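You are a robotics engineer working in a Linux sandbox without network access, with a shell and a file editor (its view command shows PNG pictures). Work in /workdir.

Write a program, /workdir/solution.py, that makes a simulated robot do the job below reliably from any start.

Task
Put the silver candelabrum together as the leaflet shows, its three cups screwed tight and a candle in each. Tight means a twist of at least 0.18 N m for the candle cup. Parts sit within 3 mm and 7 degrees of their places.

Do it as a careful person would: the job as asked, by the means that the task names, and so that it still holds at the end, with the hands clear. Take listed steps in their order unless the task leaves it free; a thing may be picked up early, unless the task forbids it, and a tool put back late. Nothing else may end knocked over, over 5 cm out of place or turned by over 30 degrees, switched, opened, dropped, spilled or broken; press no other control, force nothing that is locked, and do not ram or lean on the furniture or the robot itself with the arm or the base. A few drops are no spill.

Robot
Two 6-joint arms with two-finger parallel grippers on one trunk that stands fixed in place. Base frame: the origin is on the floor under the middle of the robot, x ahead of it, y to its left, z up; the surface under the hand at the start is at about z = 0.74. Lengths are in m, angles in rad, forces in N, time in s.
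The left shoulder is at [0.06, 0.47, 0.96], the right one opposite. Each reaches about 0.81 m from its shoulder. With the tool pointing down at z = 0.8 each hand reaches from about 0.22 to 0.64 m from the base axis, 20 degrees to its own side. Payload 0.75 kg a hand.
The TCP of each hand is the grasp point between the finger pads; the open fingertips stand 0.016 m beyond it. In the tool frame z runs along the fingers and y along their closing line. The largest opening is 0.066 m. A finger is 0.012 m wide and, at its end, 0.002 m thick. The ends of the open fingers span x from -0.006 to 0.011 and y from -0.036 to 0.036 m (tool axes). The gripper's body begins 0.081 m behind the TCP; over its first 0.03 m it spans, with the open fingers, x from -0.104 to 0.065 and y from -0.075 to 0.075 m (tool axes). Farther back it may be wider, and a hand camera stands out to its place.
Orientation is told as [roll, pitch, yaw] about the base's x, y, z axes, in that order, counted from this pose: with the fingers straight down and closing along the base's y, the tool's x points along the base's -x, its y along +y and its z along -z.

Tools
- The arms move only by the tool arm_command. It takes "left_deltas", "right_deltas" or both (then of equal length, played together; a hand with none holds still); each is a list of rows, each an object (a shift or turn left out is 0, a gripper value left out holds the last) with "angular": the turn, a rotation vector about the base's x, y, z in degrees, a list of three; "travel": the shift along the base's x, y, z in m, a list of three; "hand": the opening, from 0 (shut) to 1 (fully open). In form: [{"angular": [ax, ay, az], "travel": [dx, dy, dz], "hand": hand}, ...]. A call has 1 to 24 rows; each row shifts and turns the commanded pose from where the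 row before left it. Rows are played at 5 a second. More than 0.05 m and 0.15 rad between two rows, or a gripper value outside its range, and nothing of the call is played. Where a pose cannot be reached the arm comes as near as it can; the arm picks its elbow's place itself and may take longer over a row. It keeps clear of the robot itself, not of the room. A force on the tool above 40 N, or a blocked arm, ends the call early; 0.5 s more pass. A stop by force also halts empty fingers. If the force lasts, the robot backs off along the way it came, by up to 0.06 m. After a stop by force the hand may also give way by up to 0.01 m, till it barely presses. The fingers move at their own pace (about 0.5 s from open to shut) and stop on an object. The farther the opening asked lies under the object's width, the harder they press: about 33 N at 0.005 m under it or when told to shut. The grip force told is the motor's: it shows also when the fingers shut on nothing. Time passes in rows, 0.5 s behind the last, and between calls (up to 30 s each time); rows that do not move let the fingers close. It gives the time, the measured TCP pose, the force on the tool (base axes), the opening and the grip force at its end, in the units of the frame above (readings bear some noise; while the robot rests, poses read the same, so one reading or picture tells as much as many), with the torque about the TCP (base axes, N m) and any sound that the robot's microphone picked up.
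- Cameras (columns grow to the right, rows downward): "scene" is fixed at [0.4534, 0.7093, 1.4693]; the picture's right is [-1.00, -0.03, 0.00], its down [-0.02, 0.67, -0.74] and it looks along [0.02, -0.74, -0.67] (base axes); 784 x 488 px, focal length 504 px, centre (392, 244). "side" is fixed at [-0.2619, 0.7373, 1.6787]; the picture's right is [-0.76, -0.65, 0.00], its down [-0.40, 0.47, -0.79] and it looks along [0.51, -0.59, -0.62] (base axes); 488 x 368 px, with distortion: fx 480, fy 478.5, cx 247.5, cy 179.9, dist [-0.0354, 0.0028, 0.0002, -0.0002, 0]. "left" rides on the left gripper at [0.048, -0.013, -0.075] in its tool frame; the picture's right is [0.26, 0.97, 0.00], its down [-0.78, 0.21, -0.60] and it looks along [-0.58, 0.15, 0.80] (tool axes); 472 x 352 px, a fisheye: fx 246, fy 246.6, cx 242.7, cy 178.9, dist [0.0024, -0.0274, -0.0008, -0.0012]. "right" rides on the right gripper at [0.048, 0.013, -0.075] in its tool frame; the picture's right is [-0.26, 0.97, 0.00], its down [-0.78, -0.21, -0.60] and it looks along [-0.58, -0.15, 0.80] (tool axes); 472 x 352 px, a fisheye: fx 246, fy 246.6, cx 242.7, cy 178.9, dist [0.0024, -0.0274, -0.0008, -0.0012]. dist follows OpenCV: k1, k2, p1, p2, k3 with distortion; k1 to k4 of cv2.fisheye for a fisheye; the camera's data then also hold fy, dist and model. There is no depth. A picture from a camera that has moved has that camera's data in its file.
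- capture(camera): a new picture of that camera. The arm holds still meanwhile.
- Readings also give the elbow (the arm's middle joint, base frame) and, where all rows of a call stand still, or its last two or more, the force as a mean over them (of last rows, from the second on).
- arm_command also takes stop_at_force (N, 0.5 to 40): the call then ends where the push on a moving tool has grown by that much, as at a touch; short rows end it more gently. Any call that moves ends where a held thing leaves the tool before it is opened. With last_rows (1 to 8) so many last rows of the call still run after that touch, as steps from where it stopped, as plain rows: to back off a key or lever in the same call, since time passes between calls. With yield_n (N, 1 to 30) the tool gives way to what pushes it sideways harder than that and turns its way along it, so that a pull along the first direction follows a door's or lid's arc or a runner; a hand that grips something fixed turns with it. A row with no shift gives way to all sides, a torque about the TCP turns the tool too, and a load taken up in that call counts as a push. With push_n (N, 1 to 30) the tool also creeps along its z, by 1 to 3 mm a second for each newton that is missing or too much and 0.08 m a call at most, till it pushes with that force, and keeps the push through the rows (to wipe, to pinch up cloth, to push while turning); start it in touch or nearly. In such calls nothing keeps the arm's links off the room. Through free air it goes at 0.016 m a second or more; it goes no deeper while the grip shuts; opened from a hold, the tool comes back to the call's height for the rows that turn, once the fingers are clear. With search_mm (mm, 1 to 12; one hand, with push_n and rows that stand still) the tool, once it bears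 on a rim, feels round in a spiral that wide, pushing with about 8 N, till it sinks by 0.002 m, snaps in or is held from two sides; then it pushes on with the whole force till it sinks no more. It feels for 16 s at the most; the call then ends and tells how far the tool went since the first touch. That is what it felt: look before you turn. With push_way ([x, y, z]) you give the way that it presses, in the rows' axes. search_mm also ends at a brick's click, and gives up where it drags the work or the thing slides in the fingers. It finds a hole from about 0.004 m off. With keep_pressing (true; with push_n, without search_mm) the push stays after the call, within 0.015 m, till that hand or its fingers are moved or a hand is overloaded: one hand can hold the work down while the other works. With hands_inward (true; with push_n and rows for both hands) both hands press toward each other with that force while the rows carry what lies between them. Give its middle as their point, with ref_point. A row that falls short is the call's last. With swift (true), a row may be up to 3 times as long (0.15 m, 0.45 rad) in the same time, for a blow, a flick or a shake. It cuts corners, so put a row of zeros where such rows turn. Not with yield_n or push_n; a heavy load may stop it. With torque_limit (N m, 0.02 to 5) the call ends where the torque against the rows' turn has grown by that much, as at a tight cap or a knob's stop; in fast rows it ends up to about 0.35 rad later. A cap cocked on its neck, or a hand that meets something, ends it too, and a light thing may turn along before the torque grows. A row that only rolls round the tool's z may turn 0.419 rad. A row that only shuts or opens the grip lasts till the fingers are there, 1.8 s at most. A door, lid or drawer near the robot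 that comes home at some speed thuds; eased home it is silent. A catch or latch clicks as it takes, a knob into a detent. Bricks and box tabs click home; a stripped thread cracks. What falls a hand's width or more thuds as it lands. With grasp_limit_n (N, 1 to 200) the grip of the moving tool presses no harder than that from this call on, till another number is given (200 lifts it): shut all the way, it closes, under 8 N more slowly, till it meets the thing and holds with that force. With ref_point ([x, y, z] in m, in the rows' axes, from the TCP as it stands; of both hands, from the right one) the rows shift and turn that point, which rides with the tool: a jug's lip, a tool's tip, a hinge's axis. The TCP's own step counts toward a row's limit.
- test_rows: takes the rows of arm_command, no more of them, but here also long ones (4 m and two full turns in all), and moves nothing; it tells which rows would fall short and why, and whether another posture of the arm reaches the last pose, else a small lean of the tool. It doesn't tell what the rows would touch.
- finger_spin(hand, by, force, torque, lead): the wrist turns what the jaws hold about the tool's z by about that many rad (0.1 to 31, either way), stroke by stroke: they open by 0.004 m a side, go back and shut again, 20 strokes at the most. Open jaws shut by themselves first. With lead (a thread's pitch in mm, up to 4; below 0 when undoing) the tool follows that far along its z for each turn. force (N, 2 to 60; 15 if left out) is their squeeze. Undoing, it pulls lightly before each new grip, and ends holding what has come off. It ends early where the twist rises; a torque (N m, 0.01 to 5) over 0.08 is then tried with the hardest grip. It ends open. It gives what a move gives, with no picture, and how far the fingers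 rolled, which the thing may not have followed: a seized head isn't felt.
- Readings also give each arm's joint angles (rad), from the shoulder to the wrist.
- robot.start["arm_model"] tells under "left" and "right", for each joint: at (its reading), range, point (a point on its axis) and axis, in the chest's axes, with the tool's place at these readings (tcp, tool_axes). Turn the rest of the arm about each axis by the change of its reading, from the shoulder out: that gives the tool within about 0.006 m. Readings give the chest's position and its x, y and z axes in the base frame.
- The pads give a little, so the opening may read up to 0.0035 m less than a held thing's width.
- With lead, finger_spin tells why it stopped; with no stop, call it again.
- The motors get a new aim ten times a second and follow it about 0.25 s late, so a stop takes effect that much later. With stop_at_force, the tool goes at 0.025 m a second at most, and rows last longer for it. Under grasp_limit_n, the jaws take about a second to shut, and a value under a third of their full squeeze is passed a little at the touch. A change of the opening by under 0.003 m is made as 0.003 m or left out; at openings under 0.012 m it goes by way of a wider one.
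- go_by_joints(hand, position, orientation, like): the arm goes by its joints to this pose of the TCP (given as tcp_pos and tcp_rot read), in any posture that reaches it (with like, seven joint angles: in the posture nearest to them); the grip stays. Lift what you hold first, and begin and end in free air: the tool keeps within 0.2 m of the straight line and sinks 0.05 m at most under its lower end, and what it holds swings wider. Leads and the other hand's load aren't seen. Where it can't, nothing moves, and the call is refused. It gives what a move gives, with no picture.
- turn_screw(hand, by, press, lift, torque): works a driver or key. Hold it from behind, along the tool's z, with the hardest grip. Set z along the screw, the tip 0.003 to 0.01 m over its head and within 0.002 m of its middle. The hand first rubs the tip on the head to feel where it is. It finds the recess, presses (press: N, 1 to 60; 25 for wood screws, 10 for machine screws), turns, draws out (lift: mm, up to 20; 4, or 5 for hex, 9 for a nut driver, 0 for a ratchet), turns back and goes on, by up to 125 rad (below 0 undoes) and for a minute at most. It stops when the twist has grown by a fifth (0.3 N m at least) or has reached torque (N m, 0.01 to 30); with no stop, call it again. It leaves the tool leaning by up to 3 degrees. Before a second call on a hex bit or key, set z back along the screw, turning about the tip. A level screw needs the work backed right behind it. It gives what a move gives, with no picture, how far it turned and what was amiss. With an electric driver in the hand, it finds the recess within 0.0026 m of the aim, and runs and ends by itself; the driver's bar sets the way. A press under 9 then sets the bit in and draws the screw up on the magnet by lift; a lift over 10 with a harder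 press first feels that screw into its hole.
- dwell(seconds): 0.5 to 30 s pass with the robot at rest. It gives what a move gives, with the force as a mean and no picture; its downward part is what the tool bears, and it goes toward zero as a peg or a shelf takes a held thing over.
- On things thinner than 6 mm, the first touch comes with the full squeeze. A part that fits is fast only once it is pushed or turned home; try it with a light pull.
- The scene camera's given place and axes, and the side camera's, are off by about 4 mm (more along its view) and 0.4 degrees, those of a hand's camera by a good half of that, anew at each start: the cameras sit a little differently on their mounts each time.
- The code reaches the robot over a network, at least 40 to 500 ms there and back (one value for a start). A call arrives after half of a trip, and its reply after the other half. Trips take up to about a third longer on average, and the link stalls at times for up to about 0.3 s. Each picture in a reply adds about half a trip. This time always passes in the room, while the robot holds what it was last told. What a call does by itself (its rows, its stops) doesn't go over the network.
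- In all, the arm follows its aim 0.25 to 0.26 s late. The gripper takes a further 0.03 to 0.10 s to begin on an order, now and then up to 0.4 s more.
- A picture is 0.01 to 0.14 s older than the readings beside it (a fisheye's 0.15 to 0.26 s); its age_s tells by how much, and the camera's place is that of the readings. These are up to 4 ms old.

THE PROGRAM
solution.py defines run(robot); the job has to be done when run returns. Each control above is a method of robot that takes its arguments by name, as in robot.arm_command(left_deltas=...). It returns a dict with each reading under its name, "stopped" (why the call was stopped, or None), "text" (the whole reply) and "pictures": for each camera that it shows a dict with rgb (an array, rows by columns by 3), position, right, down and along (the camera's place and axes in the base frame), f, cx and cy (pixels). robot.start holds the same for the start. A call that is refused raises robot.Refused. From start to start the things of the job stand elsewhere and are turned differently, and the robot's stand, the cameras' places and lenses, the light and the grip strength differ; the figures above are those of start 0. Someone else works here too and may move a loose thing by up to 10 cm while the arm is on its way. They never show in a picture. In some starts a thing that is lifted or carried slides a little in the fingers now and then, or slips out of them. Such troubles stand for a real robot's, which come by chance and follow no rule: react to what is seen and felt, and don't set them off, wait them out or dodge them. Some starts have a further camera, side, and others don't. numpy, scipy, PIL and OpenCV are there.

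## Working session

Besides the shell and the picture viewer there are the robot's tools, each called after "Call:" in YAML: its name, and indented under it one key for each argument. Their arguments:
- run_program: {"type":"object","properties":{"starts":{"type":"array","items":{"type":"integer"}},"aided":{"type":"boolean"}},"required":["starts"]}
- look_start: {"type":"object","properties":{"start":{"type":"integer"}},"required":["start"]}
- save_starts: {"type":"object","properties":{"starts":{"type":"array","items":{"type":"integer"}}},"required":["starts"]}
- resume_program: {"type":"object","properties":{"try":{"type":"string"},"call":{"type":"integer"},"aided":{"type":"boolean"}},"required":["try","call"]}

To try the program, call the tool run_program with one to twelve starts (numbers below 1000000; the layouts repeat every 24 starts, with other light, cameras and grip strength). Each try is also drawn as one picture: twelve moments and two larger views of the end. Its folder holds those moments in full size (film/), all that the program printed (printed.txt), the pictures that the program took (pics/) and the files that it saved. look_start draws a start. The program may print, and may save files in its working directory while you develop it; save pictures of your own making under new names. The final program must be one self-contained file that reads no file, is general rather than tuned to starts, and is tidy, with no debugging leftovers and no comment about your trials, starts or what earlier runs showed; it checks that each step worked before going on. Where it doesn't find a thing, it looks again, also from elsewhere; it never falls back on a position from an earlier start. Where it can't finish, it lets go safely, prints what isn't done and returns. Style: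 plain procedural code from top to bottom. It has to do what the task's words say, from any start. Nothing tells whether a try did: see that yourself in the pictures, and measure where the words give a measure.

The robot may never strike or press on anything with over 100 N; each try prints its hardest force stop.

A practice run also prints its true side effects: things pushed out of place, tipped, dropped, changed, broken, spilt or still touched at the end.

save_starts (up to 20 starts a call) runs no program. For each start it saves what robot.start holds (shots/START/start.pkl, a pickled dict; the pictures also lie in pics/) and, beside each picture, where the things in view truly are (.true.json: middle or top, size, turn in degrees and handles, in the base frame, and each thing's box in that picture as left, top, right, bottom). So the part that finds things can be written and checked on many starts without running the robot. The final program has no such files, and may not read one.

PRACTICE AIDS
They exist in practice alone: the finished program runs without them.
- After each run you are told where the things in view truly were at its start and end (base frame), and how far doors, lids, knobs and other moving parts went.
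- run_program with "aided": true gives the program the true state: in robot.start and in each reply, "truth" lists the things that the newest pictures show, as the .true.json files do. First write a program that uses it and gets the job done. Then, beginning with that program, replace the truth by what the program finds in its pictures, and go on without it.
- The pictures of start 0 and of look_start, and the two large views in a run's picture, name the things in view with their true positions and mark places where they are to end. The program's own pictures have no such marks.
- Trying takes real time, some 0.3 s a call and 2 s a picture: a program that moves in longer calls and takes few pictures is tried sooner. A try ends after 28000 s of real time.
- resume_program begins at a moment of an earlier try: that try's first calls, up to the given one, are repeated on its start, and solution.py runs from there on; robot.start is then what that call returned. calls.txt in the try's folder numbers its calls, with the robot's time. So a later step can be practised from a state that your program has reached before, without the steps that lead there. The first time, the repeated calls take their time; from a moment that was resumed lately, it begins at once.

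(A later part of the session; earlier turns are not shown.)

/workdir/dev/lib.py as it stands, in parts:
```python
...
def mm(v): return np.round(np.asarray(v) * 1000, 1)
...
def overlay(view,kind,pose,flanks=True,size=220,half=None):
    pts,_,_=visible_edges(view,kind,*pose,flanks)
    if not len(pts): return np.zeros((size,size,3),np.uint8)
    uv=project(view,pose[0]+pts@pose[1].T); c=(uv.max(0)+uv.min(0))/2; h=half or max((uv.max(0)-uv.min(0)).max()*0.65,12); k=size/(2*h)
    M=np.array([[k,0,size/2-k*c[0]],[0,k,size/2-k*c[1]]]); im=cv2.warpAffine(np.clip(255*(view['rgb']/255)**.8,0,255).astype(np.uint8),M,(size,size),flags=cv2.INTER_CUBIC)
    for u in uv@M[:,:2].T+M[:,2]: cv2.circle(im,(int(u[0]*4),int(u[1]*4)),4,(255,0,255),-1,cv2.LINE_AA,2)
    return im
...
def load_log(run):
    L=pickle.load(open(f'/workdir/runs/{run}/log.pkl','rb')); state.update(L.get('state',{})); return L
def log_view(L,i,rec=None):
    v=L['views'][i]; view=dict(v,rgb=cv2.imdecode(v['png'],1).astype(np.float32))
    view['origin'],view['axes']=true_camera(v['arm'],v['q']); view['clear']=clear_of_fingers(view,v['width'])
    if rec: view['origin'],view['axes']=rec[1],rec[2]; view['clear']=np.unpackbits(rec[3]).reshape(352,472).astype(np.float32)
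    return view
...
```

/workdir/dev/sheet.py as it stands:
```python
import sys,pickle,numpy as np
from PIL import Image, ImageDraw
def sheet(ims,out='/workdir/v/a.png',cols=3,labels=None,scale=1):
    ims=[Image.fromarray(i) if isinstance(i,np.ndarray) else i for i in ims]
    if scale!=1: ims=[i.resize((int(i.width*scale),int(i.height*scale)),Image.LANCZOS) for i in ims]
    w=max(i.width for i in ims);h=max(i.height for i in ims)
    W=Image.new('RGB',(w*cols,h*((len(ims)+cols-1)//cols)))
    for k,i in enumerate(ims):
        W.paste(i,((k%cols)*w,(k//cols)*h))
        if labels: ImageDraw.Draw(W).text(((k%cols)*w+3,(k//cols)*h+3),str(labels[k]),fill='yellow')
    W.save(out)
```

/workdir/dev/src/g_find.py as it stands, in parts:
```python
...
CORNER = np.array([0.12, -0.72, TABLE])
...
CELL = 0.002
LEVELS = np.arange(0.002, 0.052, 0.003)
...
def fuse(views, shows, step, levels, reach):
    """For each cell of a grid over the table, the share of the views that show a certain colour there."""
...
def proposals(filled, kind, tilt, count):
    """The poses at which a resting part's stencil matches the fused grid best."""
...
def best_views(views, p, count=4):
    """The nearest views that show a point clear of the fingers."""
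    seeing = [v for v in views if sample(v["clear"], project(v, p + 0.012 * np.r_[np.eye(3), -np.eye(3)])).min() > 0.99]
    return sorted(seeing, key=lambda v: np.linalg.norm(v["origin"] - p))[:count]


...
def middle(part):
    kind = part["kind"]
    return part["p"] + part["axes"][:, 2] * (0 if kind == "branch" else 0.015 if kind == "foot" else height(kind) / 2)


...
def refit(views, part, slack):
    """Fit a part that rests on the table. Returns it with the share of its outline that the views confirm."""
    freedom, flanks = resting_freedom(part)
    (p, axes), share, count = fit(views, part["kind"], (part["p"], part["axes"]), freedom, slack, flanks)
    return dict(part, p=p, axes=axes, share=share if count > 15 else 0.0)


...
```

View /workdir/v/a.png

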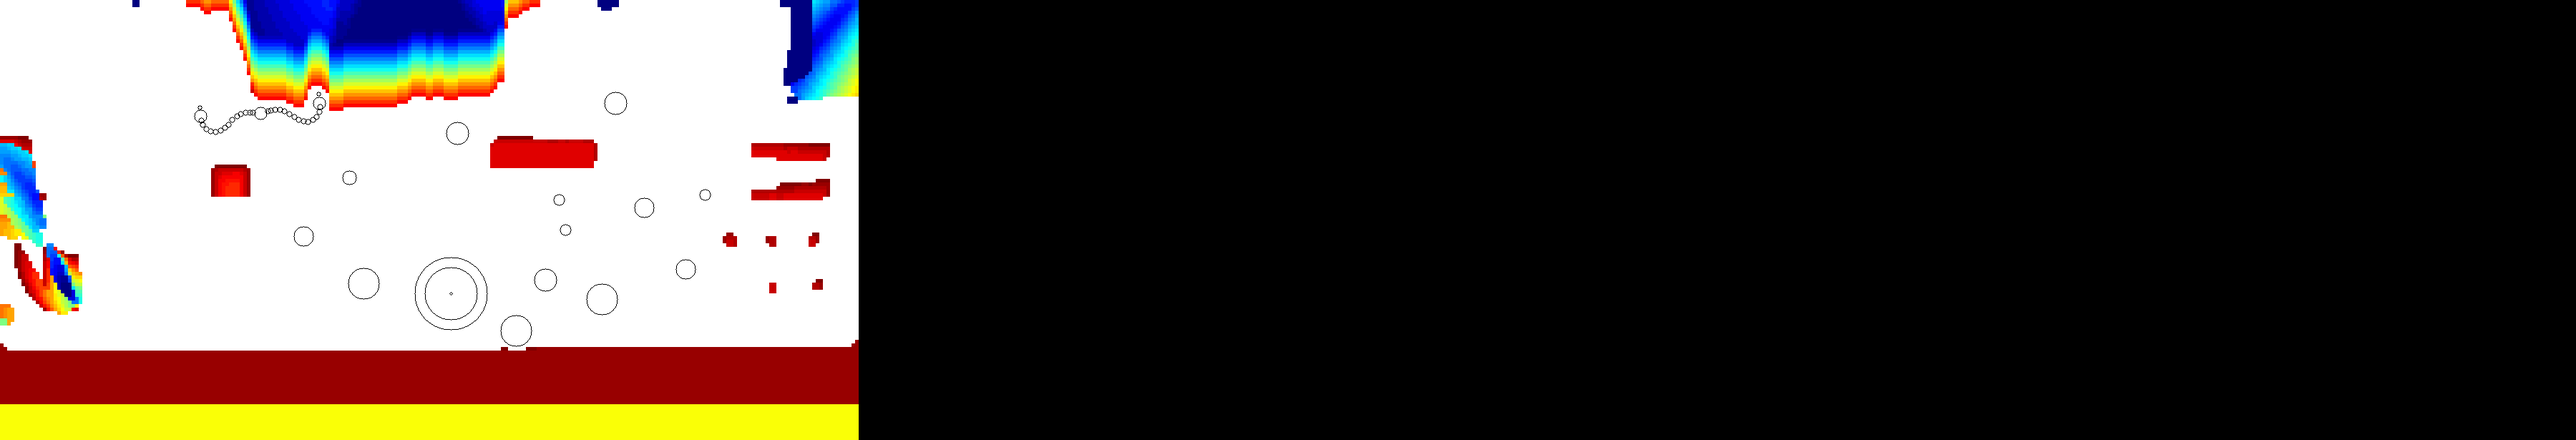

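```bash
cd /workdir && awk '{for(i=4;i<=NF;i++){split($i,a,"/"); if(a[1]>m)m=a[1]}; if($2>u)u=$2} END{print m,u}' /tmp/mon.txt; cat > /tmp/v3.py <<'EOF'
exec(open('/workdir/dev/lib.py').read())
L=load_log('029_start56')
V=[log_view(L,i) for i,v in enumerate(L['views']) if 785<v['call']<=845]; print(len(V),[v['arm'][0] for v in V], [round(float(v['origin'][2]),2) for v in V])
G=fuse(V,wax,CELL,LEVELS,0.33)[0]
for tilt in (0,90):
  for match,(p,axes) in proposals(G,'candle',tilt,16):
    part={'kind':'candle','p':p,'axes':axes}; near=best_views(V,middle(part))
    if len(near)>1: part=refit(near,refit(near,part,.005),.003)
    print(tilt,round(float(match),2),mm(p),len(near),round(part.get('share',-1),2))
p=np.array([.415,-.144,.74]); print(G[int((p[0]-CORNER[0])/CELL),int((p[1]-CORNER[1])/CELL)].round(2))
near=best_views(V,p+[0,0,.04],8)
sheet([overlay(v,'candle',(p,np.eye(3)),size=250,half=60) for v in near],cols=4)
EOF
python3 /tmp/v3.py
```

```text
633 3478
25 ['l', 'l', 'l', 'l', 'l', 'l', 'l', 'l', 'l', 'l', 'l', 'l', 'l', 'r', 'r', 'r', 'r', 'r', 'r', 'r', 'r', 'r', 'r', 'r', 'r'] [1.18, 1.14, 1.11, 1.19, 1.14, 1.11, 1.11, 1.09, 1.11, 1.14, 1.11, 1.18, 1.17, 1.19, 1.15, 1.12, 1.14, 1.12, 1.1, 1.09, 1.11, 1.14, 1.11, 1.18, 1.17]
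0 0.62 [340. 564. 740.] 4 0.34
0 0.62 [414. 564. 740.] 4 0.3
0 0.62 [600.  82. 740.] 4 0.79
0 0.4 [400. 562. 740.] 4 0.27
0 0.37 [354. 564. 740.] 4 0.29
0 0.35 [ 410. -148.  740.] 4 0.4
0 0.34 [586.  80. 740.] 4 0.79
0 0.31 [386. 566. 740.] 4 0.3
0 0.3 [368. 566. 740.] 4 0.27
0 0.2 [378. 578. 740.] 4 0.31
90 0.6 [404.  568.  750.1] 4 0.26
90 0.6 [336.  568.  750.1] 4 0.31
90 0.57 [352.  568.  750.1] 4 0.4
90 0.55 [420.  568.  750.1] 4 0.45
90 0.52 [436.  568.  750.1] 4 0.35
90 0.5 [328.  556.  750.1] 4 0.21
90 0.49 [364.  576.  750.1] 4 0.25
90 0.46 [428.  556.  750.1] 4 0.28
90 0.45 [388.  568.  750.1] 4 0.32
90 0.44 [344.  580.  750.1] 4 0.29
90 0.41 [372.  564.  750.1] 4 0.38
90 0.41 [412.  556.  750.1] 4 0.2
90 0.39 [360.  552.  750.1] 4 0.24
90 0.37 [396.  580.  750.1] 4 0.22
90 0.37 [328.  580.  750.1] 4 0.25
90 0.36 [344.  556.  750.1] 4 0.35
[0.4  0.4  0.4  0.4  0.4  0.36 0.41 0.43 0.4  0.32 0.35 0.39 0.3  0.24 0.23 0.3  0.36]
```

View /workdir/v/a.png

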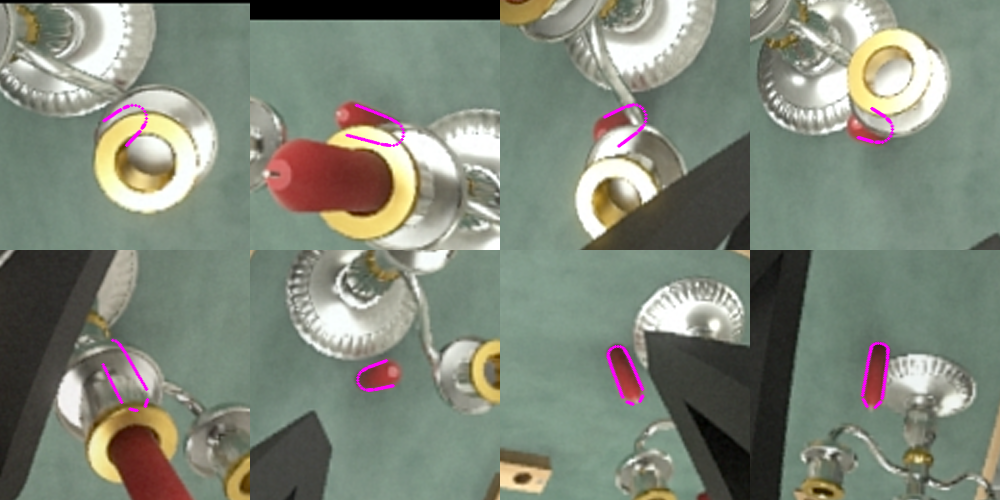

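```bash
cd /workdir && python3 - <<'EOF'
import glob,re,collections,numpy as np
R=collections.defaultdict(list)
for f in sorted(glob.glob('runs/02[4-9]*/out.txt')):
    for l in open(f):
        if ' found [' in l:
            for k,xy,t,s in eval(l.split(' found ')[1].replace('np.float64','')): R[k,t>0.98].append((s,f.split('/')[1][-2:]))
for k,v in sorted(R.items()): v.sort(); print(k,len(v),v[:7],np.median([x[0] for x in v]))
EOF
```

```text
('branch', False) 30 [(0.35, '26'), (0.37, '30'), (0.38, '37'), (0.38, '53'), (0.38, '53'), (0.38, '62'), (0.38, '62')] 0.42
('candle', False) 5 [(0.41, '56'), (0.45, '56'), (0.45, '56'), (0.72, '30'), (0.81, '30')] 0.45
('candle', True) 147 [(0.6, '56'), (0.67, '37'), (0.68, '52'), (0.69, '59'), (0.7, '59'), (0.71, '37'), (0.71, '52')] 0.79
('collar', True) 23 [(0.68, '26'), (0.72, '37'), (0.73, '53'), (0.75, '50'), (0.75, '53'), (0.76, '52'), (0.76, '53')] 0.78
('cup', True) 119 [(0.48, '58'), (0.48, '58'), (0.48, '58'), (0.54, '58'), (0.59, '37'), (0.59, '62'), (0.6, '58')] 0.75
('foot', True) 52 [(0.39, '58'), (0.4, '37'), (0.41, '37'), (0.41, '58'), (0.41, '59'), (0.42, '59'), (0.43, '37')] 0.57
('knop', True) 24 [(0.41, '51'), (0.42, '51'), (0.43, '51'), (0.45, '51'), (0.61, '26'), (0.63, '52'), (0.71, '59')] 0.8
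('nozzle', True) 144 [(0.63, '58'), (0.64, '50'), (0.65, '58'), (0.65, '58'), (0.66, '50'), (0.66, '58'), (0.66, '58')] 0.765
('pan', True) 94 [(0.35, '58'), (0.36, '58'), (0.36, '59'), (0.37, '58'), (0.39, '58'), (0.39, '60'), (0.4, '30')] 0.5
('riser', True) 30 [(0.75, '62'), (0.76, '53'), (0.77, '37'), (0.78, '26'), (0.8, '58'), (0.81, '49'), (0.81, '53')] 0.84
('stem', True) 24 [(0.46, '26'), (0.51, '53'), (0.53, '62'), (0.54, '51'), (0.55, '50'), (0.55, '51'), (0.56, '51')] 0.615
```

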